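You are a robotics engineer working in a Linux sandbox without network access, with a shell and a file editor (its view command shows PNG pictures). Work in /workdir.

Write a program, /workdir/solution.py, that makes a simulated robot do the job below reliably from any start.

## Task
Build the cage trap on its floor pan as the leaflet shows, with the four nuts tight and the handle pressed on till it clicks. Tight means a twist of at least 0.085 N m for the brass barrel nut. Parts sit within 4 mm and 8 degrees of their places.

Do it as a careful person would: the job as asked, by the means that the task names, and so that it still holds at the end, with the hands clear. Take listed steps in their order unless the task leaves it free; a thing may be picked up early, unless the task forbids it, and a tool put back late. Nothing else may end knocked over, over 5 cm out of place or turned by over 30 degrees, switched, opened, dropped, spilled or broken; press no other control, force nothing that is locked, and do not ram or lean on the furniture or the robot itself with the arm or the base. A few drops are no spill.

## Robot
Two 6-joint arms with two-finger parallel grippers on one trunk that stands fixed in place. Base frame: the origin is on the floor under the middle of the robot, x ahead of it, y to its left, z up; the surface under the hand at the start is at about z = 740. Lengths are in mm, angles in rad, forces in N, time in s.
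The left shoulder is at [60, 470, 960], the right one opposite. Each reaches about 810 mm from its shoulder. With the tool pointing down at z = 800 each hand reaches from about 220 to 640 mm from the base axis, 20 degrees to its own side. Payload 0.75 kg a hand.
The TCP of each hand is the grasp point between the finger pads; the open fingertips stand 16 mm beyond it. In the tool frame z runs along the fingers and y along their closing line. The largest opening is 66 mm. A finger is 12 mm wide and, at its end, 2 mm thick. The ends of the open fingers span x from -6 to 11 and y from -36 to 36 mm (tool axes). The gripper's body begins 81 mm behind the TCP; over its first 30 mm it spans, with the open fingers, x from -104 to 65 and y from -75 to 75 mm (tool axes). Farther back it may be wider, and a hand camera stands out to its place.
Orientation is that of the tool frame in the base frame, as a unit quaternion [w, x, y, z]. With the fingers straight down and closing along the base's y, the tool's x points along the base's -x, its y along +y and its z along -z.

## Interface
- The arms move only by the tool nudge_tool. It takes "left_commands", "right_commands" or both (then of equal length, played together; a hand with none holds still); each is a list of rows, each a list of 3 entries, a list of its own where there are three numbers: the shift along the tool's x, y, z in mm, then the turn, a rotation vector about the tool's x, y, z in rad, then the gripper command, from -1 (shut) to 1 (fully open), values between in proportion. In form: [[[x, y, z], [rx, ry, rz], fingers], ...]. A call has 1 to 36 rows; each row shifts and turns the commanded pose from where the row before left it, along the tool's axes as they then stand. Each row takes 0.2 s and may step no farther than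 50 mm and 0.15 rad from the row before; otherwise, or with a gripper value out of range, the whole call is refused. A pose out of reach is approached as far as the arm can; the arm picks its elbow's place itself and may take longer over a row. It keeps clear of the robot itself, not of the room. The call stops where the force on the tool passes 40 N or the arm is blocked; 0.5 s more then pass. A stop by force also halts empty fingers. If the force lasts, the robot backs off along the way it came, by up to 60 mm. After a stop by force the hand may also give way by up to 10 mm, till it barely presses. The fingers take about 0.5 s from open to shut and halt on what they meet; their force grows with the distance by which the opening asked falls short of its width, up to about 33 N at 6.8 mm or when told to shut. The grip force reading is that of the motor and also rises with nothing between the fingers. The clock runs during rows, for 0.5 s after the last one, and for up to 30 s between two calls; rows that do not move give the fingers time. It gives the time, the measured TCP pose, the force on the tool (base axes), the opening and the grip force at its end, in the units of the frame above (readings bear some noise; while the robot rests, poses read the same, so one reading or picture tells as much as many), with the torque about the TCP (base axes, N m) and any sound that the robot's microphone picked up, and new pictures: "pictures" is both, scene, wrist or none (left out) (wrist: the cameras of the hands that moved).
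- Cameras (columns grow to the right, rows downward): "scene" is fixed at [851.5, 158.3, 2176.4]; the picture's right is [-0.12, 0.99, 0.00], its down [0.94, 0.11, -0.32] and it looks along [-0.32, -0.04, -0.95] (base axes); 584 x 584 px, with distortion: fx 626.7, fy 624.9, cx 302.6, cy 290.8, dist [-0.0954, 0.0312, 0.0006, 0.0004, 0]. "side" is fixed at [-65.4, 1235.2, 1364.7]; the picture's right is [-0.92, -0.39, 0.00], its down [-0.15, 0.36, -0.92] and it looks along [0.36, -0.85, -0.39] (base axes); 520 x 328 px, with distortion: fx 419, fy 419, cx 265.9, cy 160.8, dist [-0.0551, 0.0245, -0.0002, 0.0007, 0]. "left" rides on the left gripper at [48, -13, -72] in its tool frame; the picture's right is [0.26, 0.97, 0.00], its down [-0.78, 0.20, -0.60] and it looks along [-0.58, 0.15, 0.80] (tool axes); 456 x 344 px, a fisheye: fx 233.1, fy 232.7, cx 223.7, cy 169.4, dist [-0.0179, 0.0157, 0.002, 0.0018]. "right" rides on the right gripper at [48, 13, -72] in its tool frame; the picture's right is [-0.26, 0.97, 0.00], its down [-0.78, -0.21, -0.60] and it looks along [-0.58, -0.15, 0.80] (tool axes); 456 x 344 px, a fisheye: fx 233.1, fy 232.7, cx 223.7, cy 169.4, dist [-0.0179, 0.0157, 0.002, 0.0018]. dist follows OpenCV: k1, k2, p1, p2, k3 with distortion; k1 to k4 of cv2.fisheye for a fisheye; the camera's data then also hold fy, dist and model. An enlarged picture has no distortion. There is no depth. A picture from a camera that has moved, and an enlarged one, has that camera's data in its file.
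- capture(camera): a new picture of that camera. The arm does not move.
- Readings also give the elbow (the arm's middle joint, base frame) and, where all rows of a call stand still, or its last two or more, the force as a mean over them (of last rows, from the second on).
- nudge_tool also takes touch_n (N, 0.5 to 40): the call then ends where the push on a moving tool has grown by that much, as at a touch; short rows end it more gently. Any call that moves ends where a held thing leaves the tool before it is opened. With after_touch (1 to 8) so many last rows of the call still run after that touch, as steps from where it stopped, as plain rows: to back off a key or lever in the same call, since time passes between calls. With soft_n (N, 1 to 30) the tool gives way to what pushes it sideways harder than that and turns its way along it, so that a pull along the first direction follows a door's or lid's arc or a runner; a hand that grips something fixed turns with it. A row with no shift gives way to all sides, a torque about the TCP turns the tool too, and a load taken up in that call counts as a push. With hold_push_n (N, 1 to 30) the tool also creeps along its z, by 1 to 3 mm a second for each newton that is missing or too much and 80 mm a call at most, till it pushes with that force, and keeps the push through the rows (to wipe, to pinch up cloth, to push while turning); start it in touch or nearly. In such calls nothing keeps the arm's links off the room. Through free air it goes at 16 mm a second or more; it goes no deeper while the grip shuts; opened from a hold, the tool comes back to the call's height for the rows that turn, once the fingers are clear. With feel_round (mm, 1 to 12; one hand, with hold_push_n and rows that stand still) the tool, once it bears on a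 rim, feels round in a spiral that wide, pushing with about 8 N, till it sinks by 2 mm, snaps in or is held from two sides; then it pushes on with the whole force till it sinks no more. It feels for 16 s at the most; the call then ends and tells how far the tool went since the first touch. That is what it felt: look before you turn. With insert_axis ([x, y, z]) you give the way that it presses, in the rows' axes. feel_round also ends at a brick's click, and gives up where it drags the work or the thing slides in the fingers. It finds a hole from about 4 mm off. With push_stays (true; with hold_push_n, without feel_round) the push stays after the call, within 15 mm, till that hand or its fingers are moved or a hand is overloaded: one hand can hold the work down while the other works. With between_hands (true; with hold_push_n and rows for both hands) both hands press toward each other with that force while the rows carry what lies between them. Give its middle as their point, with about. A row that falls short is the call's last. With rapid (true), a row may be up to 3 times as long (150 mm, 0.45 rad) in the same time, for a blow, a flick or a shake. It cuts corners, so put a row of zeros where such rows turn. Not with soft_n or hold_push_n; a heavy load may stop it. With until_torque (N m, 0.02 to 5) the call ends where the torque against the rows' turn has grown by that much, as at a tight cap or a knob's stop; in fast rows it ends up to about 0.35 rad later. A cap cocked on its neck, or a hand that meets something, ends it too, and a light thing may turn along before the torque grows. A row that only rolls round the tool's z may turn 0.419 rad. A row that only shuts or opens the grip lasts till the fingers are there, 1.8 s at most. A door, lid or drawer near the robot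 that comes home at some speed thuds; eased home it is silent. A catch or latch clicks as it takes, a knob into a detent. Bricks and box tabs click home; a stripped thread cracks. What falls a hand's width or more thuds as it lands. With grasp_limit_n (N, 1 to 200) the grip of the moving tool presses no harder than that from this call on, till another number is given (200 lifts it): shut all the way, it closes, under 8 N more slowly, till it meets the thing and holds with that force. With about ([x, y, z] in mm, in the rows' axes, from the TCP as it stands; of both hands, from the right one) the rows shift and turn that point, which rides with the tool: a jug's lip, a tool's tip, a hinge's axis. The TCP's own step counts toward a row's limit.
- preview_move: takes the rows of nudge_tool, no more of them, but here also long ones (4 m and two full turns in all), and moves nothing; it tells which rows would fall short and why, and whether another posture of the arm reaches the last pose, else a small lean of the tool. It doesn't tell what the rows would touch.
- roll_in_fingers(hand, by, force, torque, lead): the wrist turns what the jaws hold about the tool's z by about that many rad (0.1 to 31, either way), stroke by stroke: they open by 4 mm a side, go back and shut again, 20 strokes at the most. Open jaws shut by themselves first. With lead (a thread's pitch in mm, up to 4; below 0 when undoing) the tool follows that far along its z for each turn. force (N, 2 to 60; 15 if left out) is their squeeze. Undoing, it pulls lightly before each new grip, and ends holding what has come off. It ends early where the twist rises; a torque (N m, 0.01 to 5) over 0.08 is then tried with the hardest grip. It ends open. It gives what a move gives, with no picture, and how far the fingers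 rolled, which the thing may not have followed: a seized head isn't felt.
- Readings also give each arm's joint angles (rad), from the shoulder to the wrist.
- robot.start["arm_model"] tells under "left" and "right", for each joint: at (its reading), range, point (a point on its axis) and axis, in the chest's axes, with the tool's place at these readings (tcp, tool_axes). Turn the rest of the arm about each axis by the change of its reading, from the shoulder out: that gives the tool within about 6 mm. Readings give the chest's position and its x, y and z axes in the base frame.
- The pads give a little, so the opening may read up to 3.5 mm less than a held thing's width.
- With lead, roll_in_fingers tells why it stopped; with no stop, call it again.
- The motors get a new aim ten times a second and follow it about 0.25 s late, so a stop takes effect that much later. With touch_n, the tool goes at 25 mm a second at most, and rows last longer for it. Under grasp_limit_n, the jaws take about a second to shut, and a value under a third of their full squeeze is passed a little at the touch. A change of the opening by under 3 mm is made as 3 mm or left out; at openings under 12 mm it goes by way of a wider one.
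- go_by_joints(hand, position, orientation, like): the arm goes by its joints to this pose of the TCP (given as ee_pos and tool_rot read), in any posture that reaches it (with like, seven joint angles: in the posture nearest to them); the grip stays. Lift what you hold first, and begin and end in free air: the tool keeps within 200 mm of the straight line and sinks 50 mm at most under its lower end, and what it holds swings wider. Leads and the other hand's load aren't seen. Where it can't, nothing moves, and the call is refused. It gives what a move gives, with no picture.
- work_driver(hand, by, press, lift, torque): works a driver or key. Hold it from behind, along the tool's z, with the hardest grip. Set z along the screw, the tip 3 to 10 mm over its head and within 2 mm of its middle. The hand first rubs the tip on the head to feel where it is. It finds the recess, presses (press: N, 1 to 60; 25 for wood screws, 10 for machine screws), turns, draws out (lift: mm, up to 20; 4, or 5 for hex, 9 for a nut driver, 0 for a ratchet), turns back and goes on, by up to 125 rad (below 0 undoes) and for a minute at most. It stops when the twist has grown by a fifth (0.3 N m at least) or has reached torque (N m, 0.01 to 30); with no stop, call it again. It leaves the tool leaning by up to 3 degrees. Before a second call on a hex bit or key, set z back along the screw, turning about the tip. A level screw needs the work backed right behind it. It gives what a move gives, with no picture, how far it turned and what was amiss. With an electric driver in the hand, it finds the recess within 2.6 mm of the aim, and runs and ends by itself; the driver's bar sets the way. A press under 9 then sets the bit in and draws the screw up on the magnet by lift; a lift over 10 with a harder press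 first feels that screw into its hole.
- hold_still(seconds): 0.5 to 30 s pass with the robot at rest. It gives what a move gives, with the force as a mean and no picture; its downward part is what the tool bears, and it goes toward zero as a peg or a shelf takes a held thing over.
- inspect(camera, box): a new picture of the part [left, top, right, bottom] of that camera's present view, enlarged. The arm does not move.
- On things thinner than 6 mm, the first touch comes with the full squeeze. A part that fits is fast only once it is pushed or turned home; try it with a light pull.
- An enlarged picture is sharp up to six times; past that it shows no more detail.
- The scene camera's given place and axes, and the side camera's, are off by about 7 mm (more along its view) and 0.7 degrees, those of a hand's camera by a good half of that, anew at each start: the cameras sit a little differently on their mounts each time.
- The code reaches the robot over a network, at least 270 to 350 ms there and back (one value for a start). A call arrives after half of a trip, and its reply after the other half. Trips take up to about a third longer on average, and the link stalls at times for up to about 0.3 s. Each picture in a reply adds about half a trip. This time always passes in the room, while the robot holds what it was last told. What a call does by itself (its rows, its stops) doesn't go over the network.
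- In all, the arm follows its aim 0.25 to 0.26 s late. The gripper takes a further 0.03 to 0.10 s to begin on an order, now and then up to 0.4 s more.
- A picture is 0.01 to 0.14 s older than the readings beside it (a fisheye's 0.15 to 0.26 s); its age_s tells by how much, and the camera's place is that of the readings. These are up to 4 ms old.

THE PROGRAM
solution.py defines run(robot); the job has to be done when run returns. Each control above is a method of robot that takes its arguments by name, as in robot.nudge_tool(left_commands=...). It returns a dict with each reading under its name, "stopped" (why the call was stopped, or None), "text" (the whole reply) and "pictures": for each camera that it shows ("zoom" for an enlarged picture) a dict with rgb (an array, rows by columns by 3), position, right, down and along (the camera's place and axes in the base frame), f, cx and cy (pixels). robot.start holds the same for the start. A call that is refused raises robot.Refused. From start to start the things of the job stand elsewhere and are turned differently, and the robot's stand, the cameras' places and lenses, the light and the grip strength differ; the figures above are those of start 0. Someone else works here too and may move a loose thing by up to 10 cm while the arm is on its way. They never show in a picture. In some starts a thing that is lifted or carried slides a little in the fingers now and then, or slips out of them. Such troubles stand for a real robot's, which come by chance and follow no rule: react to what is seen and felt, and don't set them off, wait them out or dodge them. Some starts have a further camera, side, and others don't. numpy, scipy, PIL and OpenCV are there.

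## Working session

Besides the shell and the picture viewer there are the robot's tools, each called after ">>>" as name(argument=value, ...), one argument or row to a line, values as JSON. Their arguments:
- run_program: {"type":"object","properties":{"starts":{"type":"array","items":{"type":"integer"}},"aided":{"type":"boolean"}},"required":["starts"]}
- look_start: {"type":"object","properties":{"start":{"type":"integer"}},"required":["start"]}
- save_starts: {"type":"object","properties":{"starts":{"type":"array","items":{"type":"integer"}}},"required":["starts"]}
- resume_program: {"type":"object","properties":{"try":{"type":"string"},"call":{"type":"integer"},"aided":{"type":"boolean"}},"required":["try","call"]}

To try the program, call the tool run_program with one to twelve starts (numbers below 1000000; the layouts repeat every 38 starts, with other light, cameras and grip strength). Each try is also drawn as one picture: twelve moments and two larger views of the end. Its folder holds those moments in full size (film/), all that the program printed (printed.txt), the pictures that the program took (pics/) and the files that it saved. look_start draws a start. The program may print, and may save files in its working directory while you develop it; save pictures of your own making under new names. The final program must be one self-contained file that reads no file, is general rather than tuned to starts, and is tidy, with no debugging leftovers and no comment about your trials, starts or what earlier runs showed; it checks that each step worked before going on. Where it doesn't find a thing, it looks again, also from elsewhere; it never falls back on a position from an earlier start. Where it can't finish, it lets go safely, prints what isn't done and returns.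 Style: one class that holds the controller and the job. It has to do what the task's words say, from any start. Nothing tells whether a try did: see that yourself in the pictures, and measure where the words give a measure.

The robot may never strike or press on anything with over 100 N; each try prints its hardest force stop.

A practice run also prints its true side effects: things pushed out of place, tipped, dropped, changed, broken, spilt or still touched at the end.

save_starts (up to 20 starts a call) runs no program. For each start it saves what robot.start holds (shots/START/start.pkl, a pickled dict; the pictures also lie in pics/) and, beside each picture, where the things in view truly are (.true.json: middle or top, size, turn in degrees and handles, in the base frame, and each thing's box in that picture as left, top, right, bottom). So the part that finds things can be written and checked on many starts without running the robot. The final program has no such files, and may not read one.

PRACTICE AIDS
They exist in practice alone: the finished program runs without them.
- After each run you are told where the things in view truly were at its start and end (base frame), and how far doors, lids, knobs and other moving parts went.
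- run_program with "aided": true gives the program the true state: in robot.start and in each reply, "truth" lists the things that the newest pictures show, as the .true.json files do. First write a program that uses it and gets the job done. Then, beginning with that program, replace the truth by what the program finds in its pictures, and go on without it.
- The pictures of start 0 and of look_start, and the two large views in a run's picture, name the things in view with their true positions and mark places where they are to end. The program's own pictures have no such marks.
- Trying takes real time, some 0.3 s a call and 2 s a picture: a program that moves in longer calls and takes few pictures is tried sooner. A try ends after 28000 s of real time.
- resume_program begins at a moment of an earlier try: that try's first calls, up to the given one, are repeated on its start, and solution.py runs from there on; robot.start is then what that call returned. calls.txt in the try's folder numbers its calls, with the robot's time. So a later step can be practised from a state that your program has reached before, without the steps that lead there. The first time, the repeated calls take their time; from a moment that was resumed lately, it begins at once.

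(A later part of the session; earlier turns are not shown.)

```bash
cd /workdir && cat src/g_plan.py src/h_job.py
```

```text
    # ------------------------------------------------------------ planning

    def holder(self, part):
        return next((arm for arm in self.arms if arm.held is part), None)

    @staticmethod
    def stations(tools, lift):
        """The tool's poses on its way in to a grip, and up again with the part."""
        return np.stack([tools @ rise(-BACK), tools @ rise(-BACK / 3), tools, rise(lift / 3) @ tools, rise(lift) @ tools])

    @staticmethod
    def lift(place):
        return 0 if place.aloft else place.entry + HOVER

    @staticmethod
    def goals(seat):
        """The places at which a part may be let go so as to end in a seat."""
        return [Record(pose=rise(drop) @ seat.pose @ like, entry=seat.entry - drop, aloft=False, drop=drop,
                       cost=drop / 8, seat=seat) for like in seat.shape.likes for drop in seat.shape.drops]

    def efforts(self, form, places, holds, lean, slack=0.0):
        """How awkward each arm finds each grasp at each place; infinite if it takes more lean or leaves less slack."""
        poses = np.array([hold.pose for hold in holds])
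        tools = np.array([place.pose for place in places])[:, None] @ poses
        entries, costs = np.transpose([(place.entry, place.cost) for place in places])[..., None]
        off_centre = norm((apply(poses, PINCH) - form.middle)[:, :2], axis=1)
        costs = costs + [hold.cost for hold in holds] + off_centre / 100 + tools[..., Z, Z] + 1
        efforts = np.full((2,) + costs.shape, np.inf)
        some = (tools[..., Z, :3] @ skin(PALM, 999).T).min(-1) + tools[..., Z, 3] > TABLE
        for arm, effort in zip(self.arms * int(some.any()), efforts):
            stations = np.stack([tools[some], (rise(entries + 4) @ tools)[some]])
            leeway = self.leeway(self.solve(arm, stations, lean)).min(0)
            strain = 0.15 / np.clip(leeway + 0.05, 0.05, 0.6) + shortfall(inv(arm.base) @ stations).max(0).clip(0) / 4
            effort[some] = np.where(leeway > slack, costs[some] + strain, np.inf)
        return efforts

    def fits(self, arm, form, place, hold, play, solids):
        """Whether the arm has room among solids to take or leave a part at a place, its jaws this much wider."""
        postures = self.solve(arm, self.stations(place.pose @ hold.pose, self.lift(place)))
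        throat = apply(self.tool(arm, postures[2]), THROAT * [1, hold.width + play, 1])
        return self.leeway(postures).min() > -0.01 and distance(solids, throat, 3.0).min() > 2 and all(
            self.clearance(arm, some, solids + placed(place.pose, form.solids), hold.width + play, limit=1).min() > hold.room
            for some in (postures[2], postures))

    def can_pass(self, form, place, *grips):
        """Whether two arms can hold a part at once, and each come and go, without touching."""
        for moving, still in itertools.permutations(grips):
            solids = self.arm_solids(still.arm, self.solve(still.arm, place.pose @ still.hold.pose), still.hold.width)
            if not self.fits(moving.arm, form, place, moving.hold, 20, grown(solids, 4)):
                return False
        return True

    def stopovers(self, part, count=120):
        """Random free places where a part can change its grasp: on the board, or in the air between the arms."""
        draw, form, solids = self.random.uniform, part.shape, self.kit_solids(part)[1:]
        headings, middle = turn(Z, draw(0, 2 * np.pi, count)), (self.arms[0].base + self.arms[1].base)[:3, 3] / 2
        tilts = turn(Y, draw(-2, 2, count) * (np.arange(count) % 2)) @ turn(Z, draw(0, 2 * np.pi, count))
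        flying = shift(middle + draw((230, -130, 20), (390, 130, 110), (count, 3))) @ headings @ tilts @ shift(-form.middle)
        standing = shift(draw((-175, -400, 0), (-20, 210, 0), (count, 3))) @ headings
        kinds = [(flying, True, 0, 40)] + [(standing, False, 0, 14)] * (not form.slotted)
        if side := np.round(part.pose[Z, X]) * (not form.slotted):
            kinds.append((standing @ rise(2 - (side * form.corners[:, X]).min()) @ turn(Y, -side * np.pi / 2), False, 2, 20))
        return [Record(pose=pose, entry=0, aloft=aloft, drop=drop, seat=None, cost=least / gap + drop)
                for poses, aloft, drop, least in kinds for pose in poses
                if (gap := distance(solids, apply(pose, form.skin[::1 + len(form.skin) // 400]), 50.0).min()) > least]

    def improvise(self, arm, part, solids):
        """Grasps for a part that lies cramped or far away: the usual ones, shifted and skewed bit by bit till they fit."""
        solids = solids + placed(part.pose, part.shape.solids)
        limits, found = np.array([4, 2, 3.5, 0.5, 0.2, 0.4]), []

        def rate(holds, steps):
            """The score and the room of each varied grasp."""
            tools = part.pose @ np.array([hold.pose for hold in holds]) @ motion(steps * limits, PINCH)
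            postures = self.solve(arm, self.stations(tools, self.lift(part))[[0, 1, 2, 4]])
            lack = shortfall(inv(arm.base) @ tools).clip(0) / 8 + 60 * (0.03 - self.leeway(postures).min(0)).clip(0)
            room, near = np.full(lack.shape, -99.0), lack < 28
            if near.any():
                room[near] = self.clearance(arm, postures[:, near].reshape(-1, 6), solids, holds[0].width + min(PLAYS),
                                            limit=1).reshape(4, -1).min(0)
            return np.stack([room - lack - (steps ** 2).sum(-1), room], -1)

        for _, holds in itertools.groupby(part.shape.grasps, lambda hold: hold.width):
            holds = list(holds)
            steps = np.zeros((len(holds), 6))
            ratings = rate(holds, steps)
            for count in (30, 24, 20, 16, 13, 11, 10, 9, 8, 8, 8, 8):
                best = np.argsort(-ratings[:, 0])[:count]
                holds = [holds[k] for k in best]
                tries = np.clip(steps[best] + self.random.normal(0, count / 70, (6, len(best), 6)), -1, 1)
                steps, ratings = np.r_[[steps[best]], tries], np.r_[[ratings[best]], rate(holds, tries)]
                winners = ratings[..., 0].argmax(0), np.arange(len(best))
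                steps, ratings = steps[winners], ratings[winners]
            for hold, step, room in zip(holds, steps, (ratings[:, 1] - 0.8).clip(-5.5, 0)):
                askew = varied(hold, pose=hold.pose @ motion(step * limits, PINCH), room=room,
                               cost=hold.cost + 3 * step @ step - 2 * room)
                found.append(varied(askew, pose=hold.pose @ motion(step * limits * IN_PADS, PINCH), approach=askew))
        return found

    def plan(self, part, goals, detour=3.0, makeshifts=None):
        """A part's next move toward one of the goals, or None; it goes to a stopover if that saves this much effort."""
        form, holder, solids, room = part.shape, self.holder(part), self.kit_solids(part) + self.scenery, {}
        holds = form.grasps + ([varied(form.grasps[0], pose=inv(holder.grip), width=holder.width, room=-1)]
                               if holder else makeshifts or [])
        if holder:
            starts = np.full((2, len(holds), 1), np.inf)
            starts[int(holder is self.arms[1]), -1] = 0
        else:
            starts = self.efforts(form, [part], list(map(approach, holds)), LEAN)[:, 0, :, None] + list(PLAYS.values())
        starts += self.whim * self.random.random((2, len(holds), 1))
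        ends = self.efforts(form, goals, holds, form.lean).transpose(0, 2, 1)

        def has_room(a, hold, place, play):
            key = (a, play, hold.width, *(place.pose @ hold.pose).round(2).flat)
            if key not in room:
                room[key] = self.fits(self.arms[a], form, place, hold, play, solids)
            return room[key]

        @functools.cache
        def can_start(a, g, p):
            return holder or has_room(a, approach(holds[g]), part, list(PLAYS)[p])

        def can_end(a, g, k):
            return has_room(a, holds[g], goals[k], 10)

        def grips(costs, works, count):
            """The easiest grip that works, or so many of them, above all those that suit the way the part lies."""
            found, tools = {}, part.pose @ np.array([hold.pose for hold in holds])[:, None]
            luck = self.random.exponential(1.5, (2, len(holds), 1)) + 8 * abs(tools[..., Z, Y]) + tools[..., Z, Z].clip(-0.6)
            for a, g, k in ranked(costs + (count > 1) * luck):
                if len(found) < count and (a, g) not in found and works(a, g, k):
                    found[a, g] = Record(arm=self.arms[a], hold=holds[g], cost=costs[a, g, k])
            return list(found.values())

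        first = grips(starts, can_start, 1)
        if makeshifts is None and not (first and first[0].cost < 6):
            return self.plan(part, goals, detour, [hold for arm in self.arms for hold in self.improvise(arm, part, solids)])
        last = first and grips(ends, can_end, 1)
        if not last:
            return None
        direct = next((Record(part=part, arm=self.arms[a], hold=holds[g], place=goals[k], cost=starts[a, g, p] + ends[a, g, k])
                       for a, g, p, k in ranked(starts[..., None] + ends[:, :, None])
                       if can_start(a, g, p) and can_end(a, g, k)), None)
        cost = first[0].cost + last[0].cost + detour
        if direct and direct.cost < cost:
            return direct
        move = self.plan_stopover(part, grips(starts, can_start, 70), grips(ends, can_end, 70), solids)
        return varied(move, cost=cost) if move else direct

    def plan_stopover(self, part, firsts, seconds, solids):
        """The move to the best place where one of the first grips can change to one of the second, or None."""
        form, places, legs, hands, sides = part.shape, self.stopovers(part), [], [], []
        for grips in (firsts, seconds):
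            holds = [grip.hold for grip in grips]
            sides.append(np.array([int(grip.arm is self.arms[1]) for grip in grips]))
            legs.append(self.efforts(form, places, holds, 0, 0.15)[sides[-1], :, np.arange(len(grips))].T
                        + [2 * grip.cost for grip in grips])
            hands.append(apply(np.array([hold.pose for hold in holds]), PINCH - grid([0], [0], (0, 40, 110))))
        gaps = (norm(hands[0][:, None] - hands[1], axis=-1) / (22, 55, 150)).min(-1)
        costs = legs[0][:, :, None] + legs[1][:, None]
        costs[[place.aloft for place in places]] += np.where((gaps > 1) & (sides[0][:, None] != sides[1]), 4 / (1 + gaps), np.inf)

        @functools.cache
        def has_room(v, leg, k):
            grip = (firsts, seconds)[leg][k]
            return self.fits(grip.arm, form, places[v], grip.hold, 16, solids)

        passes = ((places[v], firsts[g], seconds[h]) for v, g, h in ranked(costs + self.random.exponential(1, costs.shape))[:20000]
                  if has_room(v, 0, g) and has_room(v, 1, h))
        for place, first, second in itertools.islice(passes, 1500):
            if not place.aloft or self.can_pass(form, place, first, second):
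                return Record(part=part, arm=first.arm, hold=first.hold, place=place, next_hold=second.hold)
        return None

    def plan_aside(self, part):
        """The next move that brings a part to a handy place: back into its rack, or onto the board before the pan."""
        places = [place for place in self.stopovers(part, 400)
                  if not (place.aloft or place.drop) and place.pose[X, 3] < -125 and place.pose[Y, 3] < 50][:40]
        return self.plan(part, places + [varied(part.home, seat=None)] if part.home else places, 10)

    # ------------------------------------------------------------ handling

    def make_way(self, arm, postures):
        """Parks the other arm if it is idle and near these postures."""
        other = self.other(arm)
        if not other.held and self.clearance(arm, postures, self.arm_solids(other), WIDE, 21, True).min() < 20:
            self.park(other)

    def take(self, arm, part, hold):
        """Looks at a part from close by, then shuts the fingers on it."""
        giver, solids, expected = self.holder(part), self.kit_solids(part) + self.scenery, part.pose @ approach(hold).pose
        play = next((play for play in PLAYS if self.fits(arm, part.shape, part, approach(hold), play, solids)), 12)
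        postures = self.solve(arm, self.stations(expected, 0))
        self.make_way(arm, postures)
        self.travel(arm, postures[0], hold.width + play)
        if giver:
            self.gauge(giver)
        else:
            self.locate(part, [arm])
        goal = part.pose @ approach(hold).pose
        if not is_near(expected, goal, 10, 0.15):
            raise RuntimeError(f"the {part.shape.name} has shifted")
        self.glide(arm, goal @ rise(-25))
        self.glide(arm, goal, 10)
        self.settle(arm, goal, 1.6)
        self.shut(arm, hold.width, part.shape.squeeze)
        # The pads centre and square the part; it keeps only its offset in their plane.
        offset = between(shift(PINCH), inv(self.tool(arm)) @ goal @ shift(PINCH)) * IN_PADS
        arm.held, arm.grip, arm.width = part, motion(offset, PINCH) @ inv(hold.pose), hold.width

    def locate(self, part, cameras):
        """Measures where a resting part is, and forgets its place if it is gone."""
        in_slot = spread([1, 2, 0.3], [0.05, 0.005, 0.015], part.pose)
        priors = (in_slot, in_slot) if part.shape.slotted and part.entry else (self.resting_prior(part.pose), SHOVE)
        if not self.observe(part, cameras, *priors):
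            part.pose, part.entry = None, 0
            raise RuntimeError(f"the {part.shape.name} is not where it was")

    def gauge(self, arm):
        """Measures how the held part sits in the fingers, and tells whether it has stayed put there."""
        part, tool, before = arm.held, self.tool(arm), arm.grip
        if not self.observe(part, self.arms, spread([1.5, 0.5, 1.5], [0.008, 0.04, 0.012], tool),
                            spread([7, 0, 7], [0, 0.2, 0], tool), apply(tool, PINCH)):
            raise RuntimeError(f"the {part.shape.name} is not to be seen in the {arm.name} hand")
        arm.grip = inv(self.tool(arm)) @ part.pose
        return is_near(inv(before), inv(arm.grip), 3.5, 0.08)

    def feel_round(self, arm, goal, radius):
        """Circles and twists the held part a little round a pose, so that it finds its way in."""
        time = np.linspace(0, 1, 14)[1:]
        angle = self.random.uniform(0, 2 * np.pi) + 13 * time
        twist = np.sin(0.6 * angle) / max(abs(arm.held.shape.corners[:, :2]).max(), 30)
        steps = radius * np.sqrt(abs(np.sin(np.pi * time)))[:, None] * np.c_[
            np.cos(angle), np.sin(angle), np.zeros((len(time), 3)), twist]
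        self.follow(arm, self.solve(arm, motion(steps, goal[:3, 3]) @ goal @ inv(arm.grip)), touching=True)

    def offer(self, arm, place):
        """Brings the held part to its entry; a panel's corners go on into their grooves, one after the other."""
        form, entry = arm.held.shape, rise(place.entry) @ place.pose
        poses = [rise(3) @ entry]
        if form.slotted:
            across, first, second = np.transpose([(-2.5, 4, 14), (-2.5, -0.5, 9.5), (-2.5, -5, 5), (0, -5.5, 4.5),
                                                  (2, -6, 4), (2, -6.5, 0), (2, -7, -3.5), (1, -8, -7), (0, -9, -9)])
            poses = (entry @ shift(np.c_[across, 0 * across, (first + second) / 2])
                     @ turn(Y, (second - first) / np.ptp(form.corners[:, X])))
        tools = poses @ inv(arm.grip)
        self.glide(arm, tools[0], 8)
        if place.entry:
            self.settle(arm, tools[0], np.array([1, 1, 2.5]) + 0.5 * form.slotted, apply(arm.grip, form.corners[::2]))
        if form.slotted:
            self.follow(arm, self.solve(arm, tools[1:]), touching=True)

    def lower(self, arm, place):
        """Lowers the held part into its place, feeling round where it sticks."""
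        part, form, stalls, inside = arm.held, arm.held.shape, 0, place.entry < 13

        def heights():
            return (apply(part.pose, form.corners) - apply(place.pose, form.corners))[:, Z]

        def is_inside():
            self.gauge(arm)
            play = 3.5 if heights().mean() < place.entry - 6 else 11
            if np.ptp(heights()) > 8 + 100 * form.lean or not is_near(
                    rise(heights().mean()) @ place.pose, part.pose, play, 0.1 + form.lean):
                raise RuntimeError(f"the {form.name} has missed its way in")
            return heights().max() < place.entry - 3

        while heights().mean() > 2.2:
            inside = inside or (heights().mean() < place.entry - 6 and is_inside())
            stride = 15 if inside and place.entry > 20 else 6
            aim = max(heights().mean() - stride, 0 if place.drop else -2.8)
            self.glide(arm, rise(aim) @ place.pose @ inv(arm.grip), 8, touching=True)
            if heights().mean() > max(aim + (5 if stride > 6 and aim > 0 else 2.8), 2.2):
                stalls += 1
                if stalls > 7:
                    raise RuntimeError(f"the {form.name} sticks {heights().mean():.0f} mm above its place")
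                inside = is_inside() or inside
                self.feel_round(arm, rise(max(heights().mean() - 3, aim)) @ place.pose, 1.2 + 0.4 * stalls)
        if place.entry and norm(between(place.pose, part.pose)[:2]) > 5.5:
            raise RuntimeError(f"the {form.name} has come down beside its place")

    def put(self, arm, place):
        """Puts the held part into a place, lets go and checks that it is there; one that has slid needs a new plan first."""
        part, entered = arm.held, self.is_entered(arm.held, place)
        postures = self.solve(arm, self.stations(place.pose @ inv(arm.grip), self.lift(place)))
        self.make_way(arm, postures)
        if not entered:
            self.travel(arm, postures[-1])
        self.watch(self.other(arm), apply(part.pose, part.shape.paint), self.tool(arm)[:3, Y], keep_off=postures[:3:2])
        if not self.gauge(arm):
            return
        try:
            if entered:
                self.glide(arm, rise(part.pose[Z, 3] - place.pose[Z, 3]) @ place.pose @ inv(arm.grip), touching=True)
            else:
                self.offer(arm, place)
            self.clicked = False
            self.lower(arm, place)
            if place.seat and part.shape.name == "handle":
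                self.press(arm, place)
                place.seat.part = part
        except RuntimeError:
            self.follow(arm, arm.joints[None], touching=True)
            self.glide(arm, rise(place.pose[Z, 3] + self.lift(place) - part.pose[Z, 3]) @ self.tool(arm), touching=True)
            raise
        self.loosen(arm, arm.width + 10)
        part.pose, part.entry = rise(-place.drop) @ place.pose, place.entry + place.drop
        self.back_off(arm)
        if not self.observe(part, self.arms, spread(1, 0.015), spread([4, 4, 4 + place.drop / 3], 0.1)):
            raise RuntimeError(f"the {part.shape.name} is not to be seen where it was put")
        if place.seat:
            if not is_near(rise(-place.drop) @ place.pose, part.pose, *SEATED):
                raise RuntimeError(f"the {part.shape.name} does not sit as it should")
            place.seat.part = part

    @staticmethod
    def is_entered(part, place):
        """Whether a part is already on the rod or in the grooves that lead to a place."""
        offset = between(place.pose, part.pose)
        return (norm(offset[:2]) < 2.5 and offset[Z] < place.entry - 8
                and norm(part.pose[:3, Z] - place.pose[:3, Z]) < 0.04)

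    def press(self, arm, place):
        """Pushes the held part straight down, harder and harder, till it clicks."""
        for force in (14, 28, 38, 46, 54):  # friction takes over a third of it
            if not self.clicked:
                posture = self.solve(arm, rise(arm.held.pose[Z, 3] - place.pose[Z, 3]) @ place.pose @ inv(arm.grip))
                torque = gravity_torque(posture, -force / 9.81)
                push = np.clip(5 * (torque - gravity_torque(posture, 0)), -1, 1)
                with contextlib.suppress(RuntimeError):  # a stop by force may come with the click
                    self.send(arm, np.linspace(arm.command, posture - SAG * torque - push * STICTION, 4)[1:])
        if not self.clicked:
            raise RuntimeError(f"the {arm.held.shape.name} has not clicked")

    def carry(self, move):
        """Makes a planned move: takes the part up if need be, then puts it down or hands it over."""
        part, arm = move.part, move.arm
        if not arm.held:
            self.take(arm, part, move.hold)
            self.glide(arm, rise(5 if self.is_entered(part, move.place) else self.lift(part)) @ self.tool(arm), touching=True)
            part.entry = 0
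        if move.place.aloft:
            posture = self.solve(arm, move.place.pose @ inv(arm.grip))
            self.make_way(arm, posture)
            self.travel(arm, posture)
            self.take(self.other(arm), part, move.next_hold)
            self.loosen(arm, arm.width + 14)
            self.back_off(arm)
        else:
            self.put(arm, move.place)

    # ------------------------------------------------------------ nuts

    def best_stroke(self, seat):
        """The arm, the grasp and the angles of the clockwise stroke round a nut that turns it fastest."""
        solids, strokes = self.kit_solids() + self.scenery, []
        for arm, hold in itertools.product(self.arms, grasps(14, [(0, 0, 10.5)], [0], 60, depth=1)):
            angles = -np.arange(0, 4 * np.pi, 0.4 / (1 + 2.5 * abs(hold.pose[X, Z])))
            postures = self.solve(arm, seat @ turn(Z, angles) @ hold.pose, 0)
            free = (self.leeway(postures) > 0.08) & (abs(np.diff(postures, axis=0, prepend=9)).max(1) < 0.6)
            if free.any():
                free[free] = self.clearance(arm, postures[free], solids, 26, limit=1) > 0
            for is_free, run in itertools.groupby(range(len(free)), free.__getitem__):
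                if is_free and (span := np.ptp(run := angles[list(run)])) > 0.8:
                    strokes.append((span / (len(run) + 9), arm, hold, run))
        if not strokes:
            raise RuntimeError("no hand can turn the nut")
        return max(strokes, key=lambda stroke: stroke[0])[1:]

    def wring(self, arm, tools):
        """Turns a nut through these tool poses with the hardest grip, and tells whether it has resisted.

        A tight nut shows in the twist about its axis, and in the jaws riding up and down on its knurls.
        """
        self.settle(arm, tools[0], 1.3)
        self.shut(arm, 14, 200)
        twists, openings = [], []
        for tool in tools[1:]:
            self.follow(arm, self.solve(arm, tool)[None], touching=True)
            force, torque = (self.reply[arm.name + key] for key in ("_ft_force", "_wrist_torque"))
            twists.append((torque - np.cross(tool[:3, :3] @ PINCH, force) / 1000)[Z])
            openings.append(arm.opening)
        self.follow(arm, self.solve(arm, tools[-2::-1]), 26)
        return max(twists) > TIGHT and np.ptp(openings) > 0.15 and min(openings) > 11

    def spin(self, arm, tools, sink, height, way):
        """Screws a nut from a height down by a way (mm) with a light grip, in strokes that sink by so much each."""
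        self.settle(arm, rise(max(height, 0)) @ tools[0], 2)
        heights = height - sink * (np.arange(np.ceil(way / sink))[:, None] + np.linspace(0, 1, len(tools)))
        strokes = self.solve(arm, rise(heights.clip(0) - 0.5) @ tools)
        self.follow(arm, np.concatenate([strokes[:, 1:], strokes[:, -2::-1]], 1).reshape(-1, 6),
                    np.tile(np.repeat([0, 26], len(tools) - 1), len(strokes)), grasp_limit_n=8)
        self.synchronise(arm, self.at_ease(arm))

    def tighten(self, part, rod):
        """Runs a nut down its rod, then turns it tight."""
        seat = shift([*rod, NUT_SEAT])
        arm, hold, angles = self.best_stroke(seat)
        postures = self.solve(arm, seat @ turn(Z, angles[::2]) @ hold.pose)

        def measure():
            self.observe(part, self.arms, spread([0.4, 0.4, 1.5], 0.01), spread([1, 1, 2], 0))
            return apply(part.pose, part.shape.middle)[Z] - part.shape.middle[Z] - NUT_SEAT

        self.make_way(arm, postures)
        self.travel(arm, self.solve(arm, rise(30) @ self.tool(arm, postures[0])), 26)
        self.watch(self.other(arm), apply(rise(12) @ part.pose, part.shape.corners), np.zeros(3), elevations=(0.1, 0.45),
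                   keep_off=postures)
        height = measure()
        seat[:2, 3] += np.clip(apply(part.pose, part.shape.middle)[:2] - rod, -1.5, 1.5)
        tools = seat @ turn(Z, angles) @ hold.pose
        self.glide(arm, rise(height) @ tools[0], 10)
        datum, way = max(height - THREAD, 0), 0
        for _ in range(9):
            if way < 1.9 and height < 1.6 and self.wring(arm, seat @ turn(Z, angles[0] - np.linspace(0, 0.8, 8)) @ hold.pose):
                self.glide(arm, rise(30) @ self.tool(arm))
                self.synchronise(arm, self.at_ease(arm))
                return
            way = np.clip(height - datum + 0.3, 0.4, 1.9)
            self.spin(arm, tools, np.ptp(angles) * PITCH / (2 * np.pi), height, way)
            height = measure()
        raise RuntimeError("the nut does not get tight")

    # ------------------------------------------------------------ the job

    def prepare(self):
        self.find_jig()
        for arm in self.arms:
            self.calibrate(arm)
            self.park(arm)
        self.survey()

    def is_cut_off(self, part):
        """Whether the trap, once built, would keep the hands from a loose part."""
        if part.home or distance([TRAP], part.pose[None, :3, 3], 150.0)[0] > 140:
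            return False
        seat, scenery = next(seat for seat in self.seats[::-1] if seat.shape is part.shape), self.scenery
        self.scenery = scenery + [TRAP]
        move = self.plan(part, self.goals(seat), makeshifts=[])
        self.scenery = scenery
        return not move or move.cost > 5

    def next_move(self, seat):
        """The move that best brings on the filling of a seat, or clears the way for it."""
        spares = self.spares(seat.shape)
        in_the_way = [arm.held for arm in self.arms if arm.held and arm.held.shape is not seat.shape]
        if seat.shape.name == "corner post" and len(spares) == len(RODS) and seat.moves < 8:
            in_the_way += [part for part in self.spares() if not self.holder(part) and self.is_cut_off(part)]
        held = [part for part in spares if self.holder(part)]
        move = None if held else next(filter(None, map(self.plan_aside, in_the_way)), None)
        if not move:
            detour = -10 if held and seat.failures % 4 == 3 and seat.just_failed else 3 + 2 * seat.moves
            moves = filter(None, (self.plan(part, self.goals(seat), detour) for part in held or spares))
            move = min(moves, default=None,
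                       key=lambda move: move.cost - 9 * self.is_entered(move.part, seat) + 7 * is_upright(move.part.pose))
        move = move or next(filter(None, map(self.plan_aside, held or spares)), None)
        if not move:
            raise RuntimeError(f"there is no way to bring the {seat.shape.name} to its place")
        return move

    def advance(self, seat):
        """Takes the next step toward having a seat's part fast in it."""
        self.track_jig()
        if not seat.part:
            self.seek(seat.shape)
            self.carry(self.next_move(seat))
            return
        if seat.shape.name == "nut":
            self.tighten(seat.part, seat.pose[:2, 3])
        seat.done = True

    def recover(self):
        """Takes stock after a failed step: what has left a hand has to be sought anew, and empty hands draw back."""
        for arm in self.arms:
            self.synchronise(arm, self.at_ease(arm))
            if arm.held and arm.opening < max(arm.width - 6, 0.9):
                lost, arm.held = arm.held, None
                lost.pose, lost.entry = lost.pose if self.holder(lost) else None, 0
            if not arm.held and not arm.jaws:
                self.loosen(arm, arm.opening + 10)
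            if not arm.held and self.clearance(arm, arm.joints, self.obstacles(arm), arm.opening)[0] < 8:
                self.back_off(arm)

    def assemble(self):
        """Fills the seats in their order, trying again after whatever goes wrong."""
        while seat := next((seat for seat in self.seats if not seat.done), None):
            if seat.failures > 11 or seat.moves > 16:
                raise RuntimeError(f"the {seat.shape.name} does not get to its place")
            self.whim = 0.5 * seat.failures
            try:
                self.advance(seat)
                seat.moves, seat.just_failed = seat.moves + 1, False
            except RuntimeError as error:
                print(f"Trying again, since {error}.")
                seat.failures, seat.just_failed = seat.failures + 1, True
                with contextlib.suppress(RuntimeError):
                    self.recover()

    def withdraw(self):
        """Sets aside whatever the hands still hold, and brings them clear of the work."""
        for arm in self.arms * 5:
            with contextlib.suppress(RuntimeError, self.robot.Refused):
                self.recover()
                if arm.held and (move := self.plan_aside(arm.held)):
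                    self.carry(move)
                else:
                    self.park(arm)

    def build(self):
        try:
            self.prepare()
            self.assemble()
        except (RuntimeError, self.robot.Refused) as error:
            print(f"Stopped, since {error}. Not done: {', '.join(seat.shape.name for seat in self.seats if not seat.done)}.")
        if self.scenery:
            self.withdraw()


def run(robot):
    TrapBuilder(robot).build()
```

```bash
cd /workdir && cat src/c_motion.py src/f_find.py
```

```text
class TrapBuilder:
    """The controller and the job. A step that fails raises RuntimeError and is then tried again."""

    def __init__(self, robot):
        self.robot = robot
        self.random = np.random.default_rng(0)
        self.jig = Record(shape=jig(), pose=np.eye(4))
        self.parts, self.seats = [], []
        for form, homes, seats in leaflet():
            self.parts += [varied(home or site(0, 0, 0), shape=form, pose=home and home.pose, home=home) for home in homes]
            self.seats += [varied(seat, shape=form, part=None, done=False, moves=0, failures=0, just_failed=False) for seat in seats]
        self.scenery, self.clicked, self.searches = [], False, 0
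        self.whim = 0.0  # how much chance has a say in the choice of a grasp
        self.finger, self.limbs = finger_skin(), [(link, skin([limb], 30)) for link, limb in LIMBS[1:]]
        *self.arms, self.scene = self.cameras = [self.new_camera(name) for name in ("left", "right", "scene")]
        self.note(robot.start)

    def new_camera(self, name):
        """A camera as the robot reports it. An arm and the camera on its hand share one record."""
        start = self.robot.start
        picture = start["pictures"][name]
        camera = Record(name=name, moves=name in ("left", "right"), lens=picture, joints=None, sightings=[],
                        nominal_base=self.picture_pose(picture), nominal_mount=np.eye(4), error=np.zeros(18),
                        doubt=np.r_[[15] * 3, [0.02] * 3, [1e-6] * 12], balance=np.ones(3))
        if camera.moves:
            camera.side = 1 if name == "left" else -1
            camera.command = self.joint_reading(camera, start)
            tool = self.shoulder(camera) @ chain(camera.command)[-1]
            camera.nominal_mount, camera.nominal_base = inv(tool) @ camera.nominal_base, self.shoulder(camera)
            camera.doubt = np.r_[[10] * 3, [0.007] * 3, 0.015, 0.012, 0.015, 0.05, 0.04, 0.05, [4] * 3, [0.006] * 3]
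            camera.jaws, camera.miss, camera.miss_doubt = WIDE, 0 * MISS_SIZE, np.diag(MISS_SIZE ** 2)
            camera.palm, camera.held, camera.grip, camera.width = skin(PALM + LENS[camera.side], 18), None, None, None
        camera.base, camera.mount, camera.zero = camera.nominal_base, camera.nominal_mount, np.zeros(6)
        camera.covariance = np.diag(camera.doubt ** 2)
        return camera

    # ------------------------------------------------------------ readings

    @staticmethod
    def picture_pose(picture):
        pose = shift(picture["position"])
        pose[:3, :3] = Rotation.from_matrix([picture[key] for key in ("right", "down", "along")]).as_matrix().T
        return pose

    def joint_reading(self, arm, reply):
        """An arm's joint angles, fused with its tool's pose since both are rounded."""
        tool = shift(reply[arm.name + "_ee_pos"])
        tool[:3, :3] = Rotation.from_quat(np.roll(reply[arm.name + "_tool_rot"], -1)).as_matrix()
        joints = np.delete(reply[arm.name + "_joint angles"], 2) * [-arm.side, 1, 1, -arm.side, 1, -arm.side]
        frames = self.shoulder(arm) @ chain(joints)
        scale = np.repeat([100, 1], 3)
        slopes, miss = jacobian(frames) / scale, between(frames[-1], tool) / scale
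        return joints + np.linalg.solve(slopes @ slopes.T + np.eye(6), slopes @ miss)

    def note(self, reply):
        self.reply = reply
        self.clicked |= any(sound in str(reply.get("heard")) for sound in ("snap", "click"))
        for arm in self.arms:
            arm.joints, arm.opening = self.joint_reading(arm, reply), reply[arm.name + "_opening"]
            if arm.held:
                arm.held.pose = self.tool(arm) @ arm.grip

    @staticmethod
    def shoulder(arm):
        """The shoulder in the robot's base frame."""
        return shift([60, 470 * arm.side, 960])

    def other(self, arm):
        return self.arms[arm is self.arms[0]]

    @staticmethod
    def frames(arm, joints=None):
        return arm.base @ chain((arm.joints if joints is None else joints) + arm.zero)

    def tool(self, arm, joints=None):
        return self.frames(arm, joints)[..., -1, :, :]

    @staticmethod
    def solve(arm, tools, lean=LEAN):
        """The joint readings that put the tool at these poses, leaning it if they are too far."""
        return unchain(leaned(inv(arm.base) @ tools, lean)) - arm.zero

    @staticmethod
    def leeway(joints):
        """How far each posture is from the joints' limits and from the hand meeting its own forearm."""
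        fold = 2.2 - 0.47 * np.clip(1.5 * np.cos(joints[..., 5] - np.pi) - 0.2, 0, 1) - joints[..., 4]
        return np.minimum(np.minimum(joints - JOINT_LOW, JOINT_HIGH - joints).min(-1), fold)

    # ------------------------------------------------------------ collisions

    def arm_solids(self, arm, joints=None, opening=None, lens=True):
        frames = self.frames(arm, joints)
        hand = PALM + LENS[arm.side] * lens + finger_solids(arm.opening if opening is None else opening)
        return placed(frames[-1], hand) + [placed(frames[link], [limb])[0] for link, limb in LIMBS]

    def kit_solids(self, *without):
        bodies = [body for body in [self.jig] + self.parts
                  if body.pose is not None and not any(body is each for each in without)]
        return [each for body in bodies for each in placed(body.pose, body.shape.solids)]

    def obstacles(self, arm, *without):
        return self.kit_solids(arm.held, *without) + self.scenery + self.arm_solids(self.other(arm))

    def hand_points(self, arm, opening):
        """Points on the hand for each opening, and the gap that each point has to keep: least at the fingertips."""
        points = np.concatenate([self.finger * [1, -1, 1], self.finger, arm.palm])
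        travel = np.repeat([[0, -0.5, 0], [0, 0.5, 0], [0, 0, 0]], [len(self.finger), len(self.finger), len(arm.palm)], 0)
        return points + np.multiply.outer(opening, travel), 0.8 + 0.055 * (16 - points[:, Z])

    def clearance(self, arm, postures, solids, opening, limit=12.0, loaded=False):
        """The room that the arm has in each posture, with or without what it holds."""
        frames = self.frames(arm, np.atleast_2d(postures))
        groups = [(5, *self.hand_points(arm, opening))] + [(link, points, 15) for link, points in self.limbs]
        groups += [(5, apply(arm.grip, arm.held.shape.skin), 1)] if loaded and arm.held else []
        points = np.concatenate([apply(frames[:, link], local) for link, local, _ in groups], 1)
        gaps = np.concatenate([np.broadcast_to(gap, local.shape[-2]) for _, local, gap in groups])
        return (distance(solids, points.reshape(-1, 3), limit + 15).reshape(len(frames), -1) - gaps).min(1)

    def sweep(self, arm, start, end, step):
        """Postures on the straight way in joint space, about a step (mm at the hand) apart."""
        count = int(2 + abs(end - start) @ [600, 500, 400, 150, 250, 120] / step)
        return np.linspace(start, end, count)

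    def course(self, arm, postures, goal, jaws):
        """How far each posture's tool is from the start and from the goal, and the jaws there: they change halfway."""
        away = norm(self.tool(arm, postures)[:, None, :3, 3] - self.tool(arm, np.array([arm.joints, goal]))[:, :3, 3], axis=2)
        return away, np.where(away[:, 0] < away[:, 1], arm.jaws, arm.jaws if arm.held else jaws)

    def route(self, arm, goal, jaws=WIDE, margin=14.0, attempts=120):
        """Postures that lead round all obstacles to the goal, or None."""
        solids, ends = self.obstacles(arm), np.array([arm.joints, goal])

        def room_at(postures):
            opening = arm.opening if arm.held else self.course(arm, postures, goal, jaws)[1]
            return self.clearance(arm, postures, solids, opening, margin + 1, True)

        end_room = room_at(ends) - 1

        def is_free(start, end):
            postures = self.sweep(arm, start, end, 4)
            needed = np.minimum((end_room + 0.12 * self.course(arm, postures, goal, jaws)[0]).min(1), margin)
            if self.leeway(postures).min() < min(self.leeway(ends).min(), 0) - 0.02:
                return False
            for stride in (22, 4):
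                if ((room := room_at(postures[::stride])) < needed[::stride]).any():
                    return False
            narrow = room.repeat(4)[:len(postures)] < 6
            return not (narrow.any() and (room_at(postures[narrow]) < needed[narrow]).any())

        if is_free(*ends):
            return [goal]
        trees = [[[ends[0]]], [[ends[1]]]]
        for attempt in range(attempts):
            side, scale = attempt % 2, attempt // 2
            branch = trees[side][self.random.integers(len(trees[side])) * (scale > 5)]
            offset = self.random.normal(0, 5 * (scale % 20), 3) + [-12 * (scale % 5), 0, 45 + 40 * (scale % 5)]
            via = self.solve(arm, shift(offset) @ self.tool(arm, branch[-1])) + self.random.normal(0, 0.015 * (scale % 20), 6)
            via = np.clip(via, JOINT_LOW + 0.05, JOINT_HIGH - [0.05, 0.05, 0.05, 0.05, 0.4 * (scale % 2), 0.05])
            if is_free(branch[-1], via):
                trees[side].append(branch + [via])
                for partner in sorted(trees[1 - side], key=lambda other: len(other) + norm(other[-1] - via))[:5]:
                    if is_free(via, partner[-1]):
                        return (branch + [via] + partner[::-1])[::1 - 2 * side][1:]
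        return None

    # ------------------------------------------------------------ motion

    def synchronise(self, arm, joints):
        """Gives the arm an absolute command, from which rows can be reckoned anew."""
        joints = joints.clip(JOINT_LOW - 0.03, JOINT_HIGH + 0.03)
        pose = self.shoulder(arm) @ chain(joints)[-1]
        orientation = np.roll(Rotation.from_matrix(pose[:3, :3]).as_quat(), 1)
        with contextlib.suppress(self.robot.Refused):
            self.note(self.robot.go_by_joints(hand=arm.name, position=pose[:3, 3].tolist(), orientation=orientation.tolist(),
                                              like=list(self.reply[arm.name + "_joint angles"])))
            arm.command = joints

    def at_ease(self, arm):
        """The command that keeps the arm where it is, without pushing."""
        return arm.joints - SAG * self.burden(arm, arm.joints)

    @staticmethod
    def burden(arm, postures):
        return gravity_torque(postures, arm.held.shape.mass if arm.held else 0)

    def send(self, arm, commands, jaws=None, **options):
        """Plays one row for each joint command, with the jaws' opening for each row or for all."""
        tools = chain(np.vstack([arm.command, commands]))[:, -1]
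        steps = between(np.eye(4), inv(tools[:-1]) @ tools[1:]).round(7)
        jaws = np.broadcast_to(arm.jaws if jaws is None else jaws, len(steps))
        rows = [[step[:3].tolist(), step[3:].tolist(), float(2 * gap / WIDE - 1)] for step, gap in zip(steps, jaws)]
        if (norm(steps.reshape(-1, 2, 3), axis=2) > [49, 0.148]).any():
            options["rapid"] = True
        for first in range(0, len(rows), 36):
            self.note(self.robot.nudge_tool(**{arm.name + "_commands": rows[first:first + 36]}, **options))
            last = min(first + 36, len(rows)) - 1
            arm.command, arm.jaws = commands[last], jaws[last]
            if self.reply["stopped"]:
                reason, arm.command = self.reply["stopped"], arm.joints
                self.synchronise(arm, self.at_ease(arm))
                raise RuntimeError(f"the {arm.name} arm was stopped: {reason}")

    def follow(self, arm, postures, jaws=None, touching=False, rest=False, **options):
        """Moves through the postures, one a row, and stands still wherever the jaws are to change.

        The commands make up for sag, for friction and for the miss, which each free move tells more about.
        """
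        torque = self.burden(arm, postures)
        heading = np.clip(np.diff(postures, axis=0, prepend=[arm.joints]) / LEAST_STEP, -1, 1)
        friction = STICTION + STICTION_GAIN * abs(torque)
        effects = np.concatenate([inv(jacobian(chain(postures.clip(JOINT_LOW, JOINT_HIGH)))),
                                  [np.eye(6)] * len(postures), heading[:, None] * np.eye(6)], 1)
        memory = MISS_MEMORY ** np.arange(1, len(postures) + 1)[:, None]
        commands = postures - SAG * torque + heading * friction - np.einsum("nk,nkj->nj", memory * arm.miss, effects)
        arm.miss = memory[-1] * arm.miss
        arm.miss_doubt = np.outer(memory[-1], memory[-1]) * arm.miss_doubt + np.diag((1 - memory[-1] ** 2) * MISS_SIZE ** 2)

        jaws = np.broadcast_to(arm.jaws if jaws is None else jaws, len(postures))
        pauses = np.flatnonzero(np.r_[np.diff(jaws, prepend=arm.jaws), rest])
        self.send(arm, np.insert(commands, pauses, np.vstack([arm.command, commands])[pauses], 0),
                  np.insert(jaws, pauses, jaws.take(pauses, mode="clip")), **options)
        if not touching:
            self.expect(arm, postures[-1], 16)
            effect, noise = effects[-1], 0.0007 + (1 - abs(heading[-1])) * friction[-1]
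            gain = arm.miss_doubt @ effect @ inv(effect.T @ arm.miss_doubt @ effect + np.diag(noise ** 2))
            arm.miss += gain @ (arm.joints - postures[-1])
            arm.miss_doubt -= gain @ effect.T @ arm.miss_doubt

    def expect(self, arm, posture, mm):
        if not is_near(self.tool(arm), self.tool(arm, posture), mm, 0.1):
            raise RuntimeError(f"the {arm.name} hand is held up")

    def paced(self, arm, postures, mm, rad):
        """A dense path resampled to rows of at most this shift and turn, easing in and out."""
        tools = self.tool(arm, postures)
        steps = between(tools[:-1], tools[1:])
        rows = np.max([norm(steps[:, :3], axis=1) / mm, norm(steps[:, 3:], axis=1) / rad,
                       abs(np.diff(postures, axis=0)).max(1) / (2 * rad)], 0)
        clock = np.r_[0, np.cumsum(rows + 1e-6)]
        count = np.arange(np.ceil(clock[-1] + 1.2) if clock[-1] > 0.3 else 1)
        ticks = np.cumsum(np.minimum(np.minimum(0.6 + count, 0.4 + 0.4 * count[::-1]), 1))
        return np.stack([np.interp(ticks / ticks[-1] * clock[-1], clock, column) for column in postures.T], 1)

    def travel(self, arm, goal, jaws=WIDE, margin=14.0):
        """Moves through free air to a posture and comes to rest; the other arm makes way if need be."""
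        other, stops = self.other(arm), self.route(arm, goal, jaws, margin)
        if stops is None and not other.held and (way := self.route(other, self.lookout(other))):
            self.traverse(other, way)
            stops = self.route(arm, goal, jaws, margin)
        if stops is None:
            raise RuntimeError(f"the {arm.name} arm has no free way")
        self.traverse(arm, stops, jaws)

    def traverse(self, arm, stops, jaws=WIDE):
        way = np.concatenate([self.sweep(arm, a, b, 10) for a, b in itertools.pairwise([arm.joints] + stops)])
        rows = self.paced(arm, way, *((32, 0.16) if arm.held else (45, 0.25)))
        self.follow(arm, rows, self.course(arm, rows, stops[-1], jaws)[1], rest=True)

    def lookout(self, arm):
        """The posture beside the board from which an idle arm's camera overlooks it."""
        return self.solve(arm, shift([-160, 530 * arm.side, 260]) @ turn(Z, -1.5 * arm.side) @ turn(Y, np.pi))

    def park(self, arm):
        if abs(arm.joints - self.lookout(arm)).max() > 0.1:
            self.travel(arm, self.lookout(arm))

    def line(self, arm, goal):
        """The postures on the tool's straight way to a pose."""
        start = self.tool(arm)
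        postures = self.solve(arm, motion(np.linspace(0, 1, 20)[:, None] * between(start, goal), start[:3, 3]) @ start)
        if self.leeway(postures).min() < -0.07 or abs(np.diff(postures, axis=0)).max() > 0.5:
            raise RuntimeError(f"the {arm.name} arm does not reach")
        return postures

    def glide(self, arm, goal, pace=15.0, **options):
        """Moves the tool straight to a pose, by this many mm a row."""
        self.follow(arm, self.paced(arm, self.line(arm, goal), pace, 0.1), **options)

    def settle(self, arm, goal, tolerance, points=PINCH[None]):
        """Corrects the tool's pose a few times, till these of its points are within a tolerance (x, y, z)."""
        for most in (12, 9, 8, 7, 7):
            self.expect(arm, self.solve(arm, goal), most)
            if norm((apply(self.tool(arm), points) - apply(goal, points)) / tolerance, axis=1).max() < 1:
                break
            self.follow(arm, self.solve(arm, goal)[None])

    def shut(self, arm, width, squeeze):
        """Shuts the fingers and checks that they have met something of this width."""
        self.send(arm, arm.command[None], 0, grasp_limit_n=squeeze)
        if not max(width - 5, 0.9) < arm.opening < width + 3:
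            met = arm.opening
            self.loosen(arm, max(width, met) + 10)
            self.back_off(arm)
            raise RuntimeError(f"the {arm.name} hand shut to {met} mm instead of {width} mm")

    def loosen(self, arm, opening):
        """Stops pushing, then opens the fingers."""
        commands, arm.held = np.array([self.at_ease(arm)] * 2), None
        self.send(arm, commands, [arm.jaws, opening])

    def back_off(self, arm):
        self.glide(arm, self.tool(arm) @ rise(-BACK), rest=True)

    # ------------------------------------------------------------ finding parts

    def observe(self, part, cameras, prior, upset, pivot=None):
        """Updates a part's pose from new pictures of these cameras, or else of all; False if they don't show it.

        The prior tells how far off it usually is, the upset how much farther it may have been pushed or have sunk.
        It may also have turned about its own axis.
        """
        form, solids = part.shape, self.kit_solids(part)
        views = self.pictures(cameras, apply(part.pose, form.corners), 18)
        best = self.align(views, form, part.pose, prior, solids, pivot)

        def better(fit):
            return fit if fit.match * min(fit.count / max(best.count, 1), 1) ** 0.5 > best.match + 0.025 else best

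        for depth in (0, 0.15, 0.3):
            best = better(self.align(views, form, shift(-depth * upset[Z, :3]) @ part.pose, prior + upset, solids, pivot))
        for pose in best.pose @ spun(UPRIGHT, form.headings):
            best = better(self.align(views, form, pose, prior + spread(0, [0, 0, 0.25], pose), solids, pose[:3, 3]))
        if best.match < MATCH or best.count < 100:
            return len(cameras) < len(self.cameras) and self.observe(part, self.cameras, prior, upset, pivot)
        part.pose = best.pose @ turn(Z, form.round * between(best.pose, part.pose)[3:] @ best.pose[:3, Z])
        return True

    def colours(self, view, points):
        """A view's colours at these points; black outside it."""
        pixels = np.float32(self.project(view, points)).reshape(-1, points.shape[-2], 2)
        return cv2.remap(view.image, pixels, None, cv2.INTER_LINEAR).reshape(points.shape)

    def has_colour(self, view, points, colour):
        red, green, blue = np.moveaxis(self.colours(view, points) * view.camera.balance, -1, 0)
        low, high = np.transpose(colour)
        measures = np.stack([(red + 3) / (green + 3), (green + 3) / (blue + 3), green], -1)
        return ((measures > low) & (measures < high)).all(-1)

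    def relief(self):
        """The points of a level grid, each on top of whatever is known to be there."""
        points = grid(*[np.arange(*span, CELL) for span in FIELD], [0]).reshape(np.ptp(FIELD[X]) // CELL, -1, 3)
        points[..., Z] = ground(points)
        tops = skin(grown(self.kit_solids()[1:], -0.4), CELL)
        np.maximum.at(points[..., Z], cells(tops), tops[:, Z])
        return points

    def spots(self, views, form, relief):
        """The places where the views agree on a part's colour, above all those where no known body explains it."""
        points = relief + [0, 0, min(np.ptp(form.corners, axis=0).min() / 2, 13)]
        for view in views:
            board = self.colours(view, points)[relief[..., Z] == 0]
            if board.any(1).sum() > 3000:
                view.camera.balance = BOARD_COLOUR / np.median(board[board.any(1)], axis=0)
        masks = np.array([self.has_colour(view, points, form.colour) for view in views])
        some, kin = masks.any(0), (form.colour, GREY if form.colour is BLACK else None)
        known = grown(self.kit_solids(), 1)
        alike = grown(self.kit_solids(*[part for part in self.parts if part.shape.colour not in kin])[1:], 1.5)
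        votes, voters = 0, 0.5
        for view, mask in zip(views, masks):
            eye = view.pose[:3, 3]
            seen = self.colours(view, points).any(2)[some] & ~hidden(known + view.arms, points[some], eye)
            votes += (mask[some] & seen) * (1 - 0.5 * hidden(alike, 2 * points[some] - eye, eye))
            voters += seen
        cover, spots = np.zeros(some.shape), []
        cover[some] = votes / voters
        cover = cv2.GaussianBlur(cover, (0, 0), 2)
        while cover.max() > 0.25 and len(spots) < 8:
            spots.append(points[np.unravel_index(cover.argmax(), cover.shape)])
            cover[norm((points - spots[-1])[..., :2], axis=2) < 12 + 0.5 * np.ptp(form.paint, axis=0).max()] = 0
        return spots

    def coloured_share(self, views, form, poses):
        """How much of a part has its colour in the views, for each pose."""
        shares = [self.has_colour(view, apply(poses, form.paint[::2]), form.colour).mean(-1) for view in views]
        return np.sort(shares, axis=0)[-2:].mean(0)

    @staticmethod
    def landings(relief, points, pivot, offsets):
        """The motions that shift a body by each offset and let it sink onto the relief: level, and tipped if it may tip."""
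        points = points[np.argsort(points[:, Z])[:len(points) // 2:1 + len(points) // 100]]
        under, slopes = points + offsets[:, None], grid(*[np.array([0, 1, -1, 2, -2, 3, -3]) / 10] * 2)
        floors = np.maximum(relief[..., Z][cells(under)] - points[:, Z], ground(under) - points[0, Z])
        lifts = (np.float32(floors[:, None]) - np.float32(slopes @ (points - pivot)[:, :2].T)).max(2)
        heights = lifts + 3 * norm(slopes, axis=1)
        k, tip = np.nonzero((heights == heights.min(1, keepdims=True)) | ~slopes.any(1))
        return motion(np.c_[offsets[k, :2], lifts[k, tip], slopes[tip, Y], -slopes[tip, X], 0 * k], pivot)

    def recognise(self, views, form, spot, relief):
        """The best fit of a part that rests somehow near a spot."""
        reach, solids, guesses = 9 + 0.35 * np.ptp(form.paint, axis=0).max(), self.kit_solids(), []
        offsets = grid(*[np.linspace(-reach, reach, 27)] * 2, [0])
        for rest in form.rests:
            pose = shift(spot - apply(rest, form.paint.mean(0))) @ rest
            motions = self.landings(relief, apply(pose, form.skin), spot, offsets)
            motions = motions[np.argsort(-self.coloured_share(views, form, motions @ pose))[:120]]
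            scores = self.rate([self.outline(view, form, pose, []) for view in views], motions, 2, 80)
            guesses.append((scores.max(), motions[scores.argmax()] @ pose))
        fits = [self.align(views, form, pose, self.resting_prior(pose), solids)
                for _, pose in sorted(guesses, key=lambda guess: -guess[0])[:2 + len(guesses) // 25]]
        for fit in fits:
            fit.match *= min(1, self.coloured_share(views, form, fit.pose) / 0.5, fit.count / 40)
        return max(fits, key=lambda fit: fit.match * fit.count ** 0.3 * (1.06 if is_upright(fit.pose) else 1))

    @staticmethod
    def resting_prior(pose):
        return spread([2, 2, 0.15], [0.003, 0.003, 0.06]) if is_upright(pose) else spread(2, 0.09)

    def survey(self):
        """Looks over the board for the parts whose places are not known, and closely where one may be."""
        tiles, views = [grid((-250, 190), (y - 170, y + 170), (0, 30)) for y in (-320, 0, 320)], []
        for camera in self.cameras:
            own = [view for view in (self.look(camera, tile) for tile in tiles) if view]
            views += own if own and self.register(own) else []
        for form in {part.shape.name: part.shape for part in self.parts if part.pose is None}.values():
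            for spot in self.spots(views, form, relief := self.relief()):
                missing = [part for part in self.parts if part.shape is form and part.pose is None]
                close = self.pictures(self.cameras, spot[None], 12 + np.ptp(form.corners, axis=0).max()) if missing else []
                if close and (fit := self.recognise(close, form, spot, relief)).match > MATCH:
                    missing[0].pose = fit.pose

    def seek(self, form):
        """Searches from ever new standpoints for the parts whose places are not known, longest for those of one shape."""
        while missing := [part.shape.name for part in self.parts if part.pose is None]:
            if self.searches >= 3 and form.name not in missing:
                return
            if self.searches >= 8:
                raise RuntimeError(f"a {form.name} is nowhere to be seen")
            for arm in self.arms:
                if self.searches:
                    self.watch(arm, grid((-200, 120), arm.side * np.array([0, 400]), [20]), self.random.normal(size=3),
                               (380, 520), (0.7, 1.4), stay=False)
                else:
                    self.park(arm)
            self.searches += 1
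            self.survey()
        self.searches = 0

    def spares(self, form=None):
        """The parts, or those of one shape, that have been found and are in no seat yet."""
        return [part for part in self.parts if part.shape is (form or part.shape) and part.pose is not None
                and not any(seat.part is part for seat in self.seats)]

    def watch(self, arm, points, axis, ranges=(220, 400), elevations=(0.15, 0.8), keep_off=(), stay=True):
        """Brings an idle arm's camera to where it sees these points well, if possible along an axis."""
        other, target = self.other(arm), points.mean(0)
        screens = self.kit_solids(other.held) + self.arm_solids(other)
        solids = self.obstacles(arm) + [each for joints in keep_off for each in self.arm_solids(other, joints)]
        postures = np.r_[[arm.joints], self.vantages(arm, target, ranges, elevations, 3000)[:50]]
        cameras = self.camera_pose(arm, postures)
        sights = target - cameras[:, :3, 3]
        worth = np.array([1 - hidden(screens, points, eye).mean() for eye in cameras[:, :3, 3]])
        worth *= (0.7 + abs(unit(sights) @ unit(axis))) * np.minimum(380 / norm(sights, axis=1), 1)
        worth[0] *= 1.5 * stay * (unit(sights[0]) @ (cameras[0] @ turn(X, 0.38))[:3, Z] > 0.95)
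        for joints in postures[np.argsort(0.1 * abs(postures - arm.joints).max(1) - worth)]:
            if self.clearance(arm, joints, solids, WIDE, limit=26)[0] < 25:
                continue
            if (joints == arm.joints).all():
                return
            if stops := self.route(arm, joints, attempts=10):
                self.traverse(arm, stops)
                return
        self.park(arm)
```

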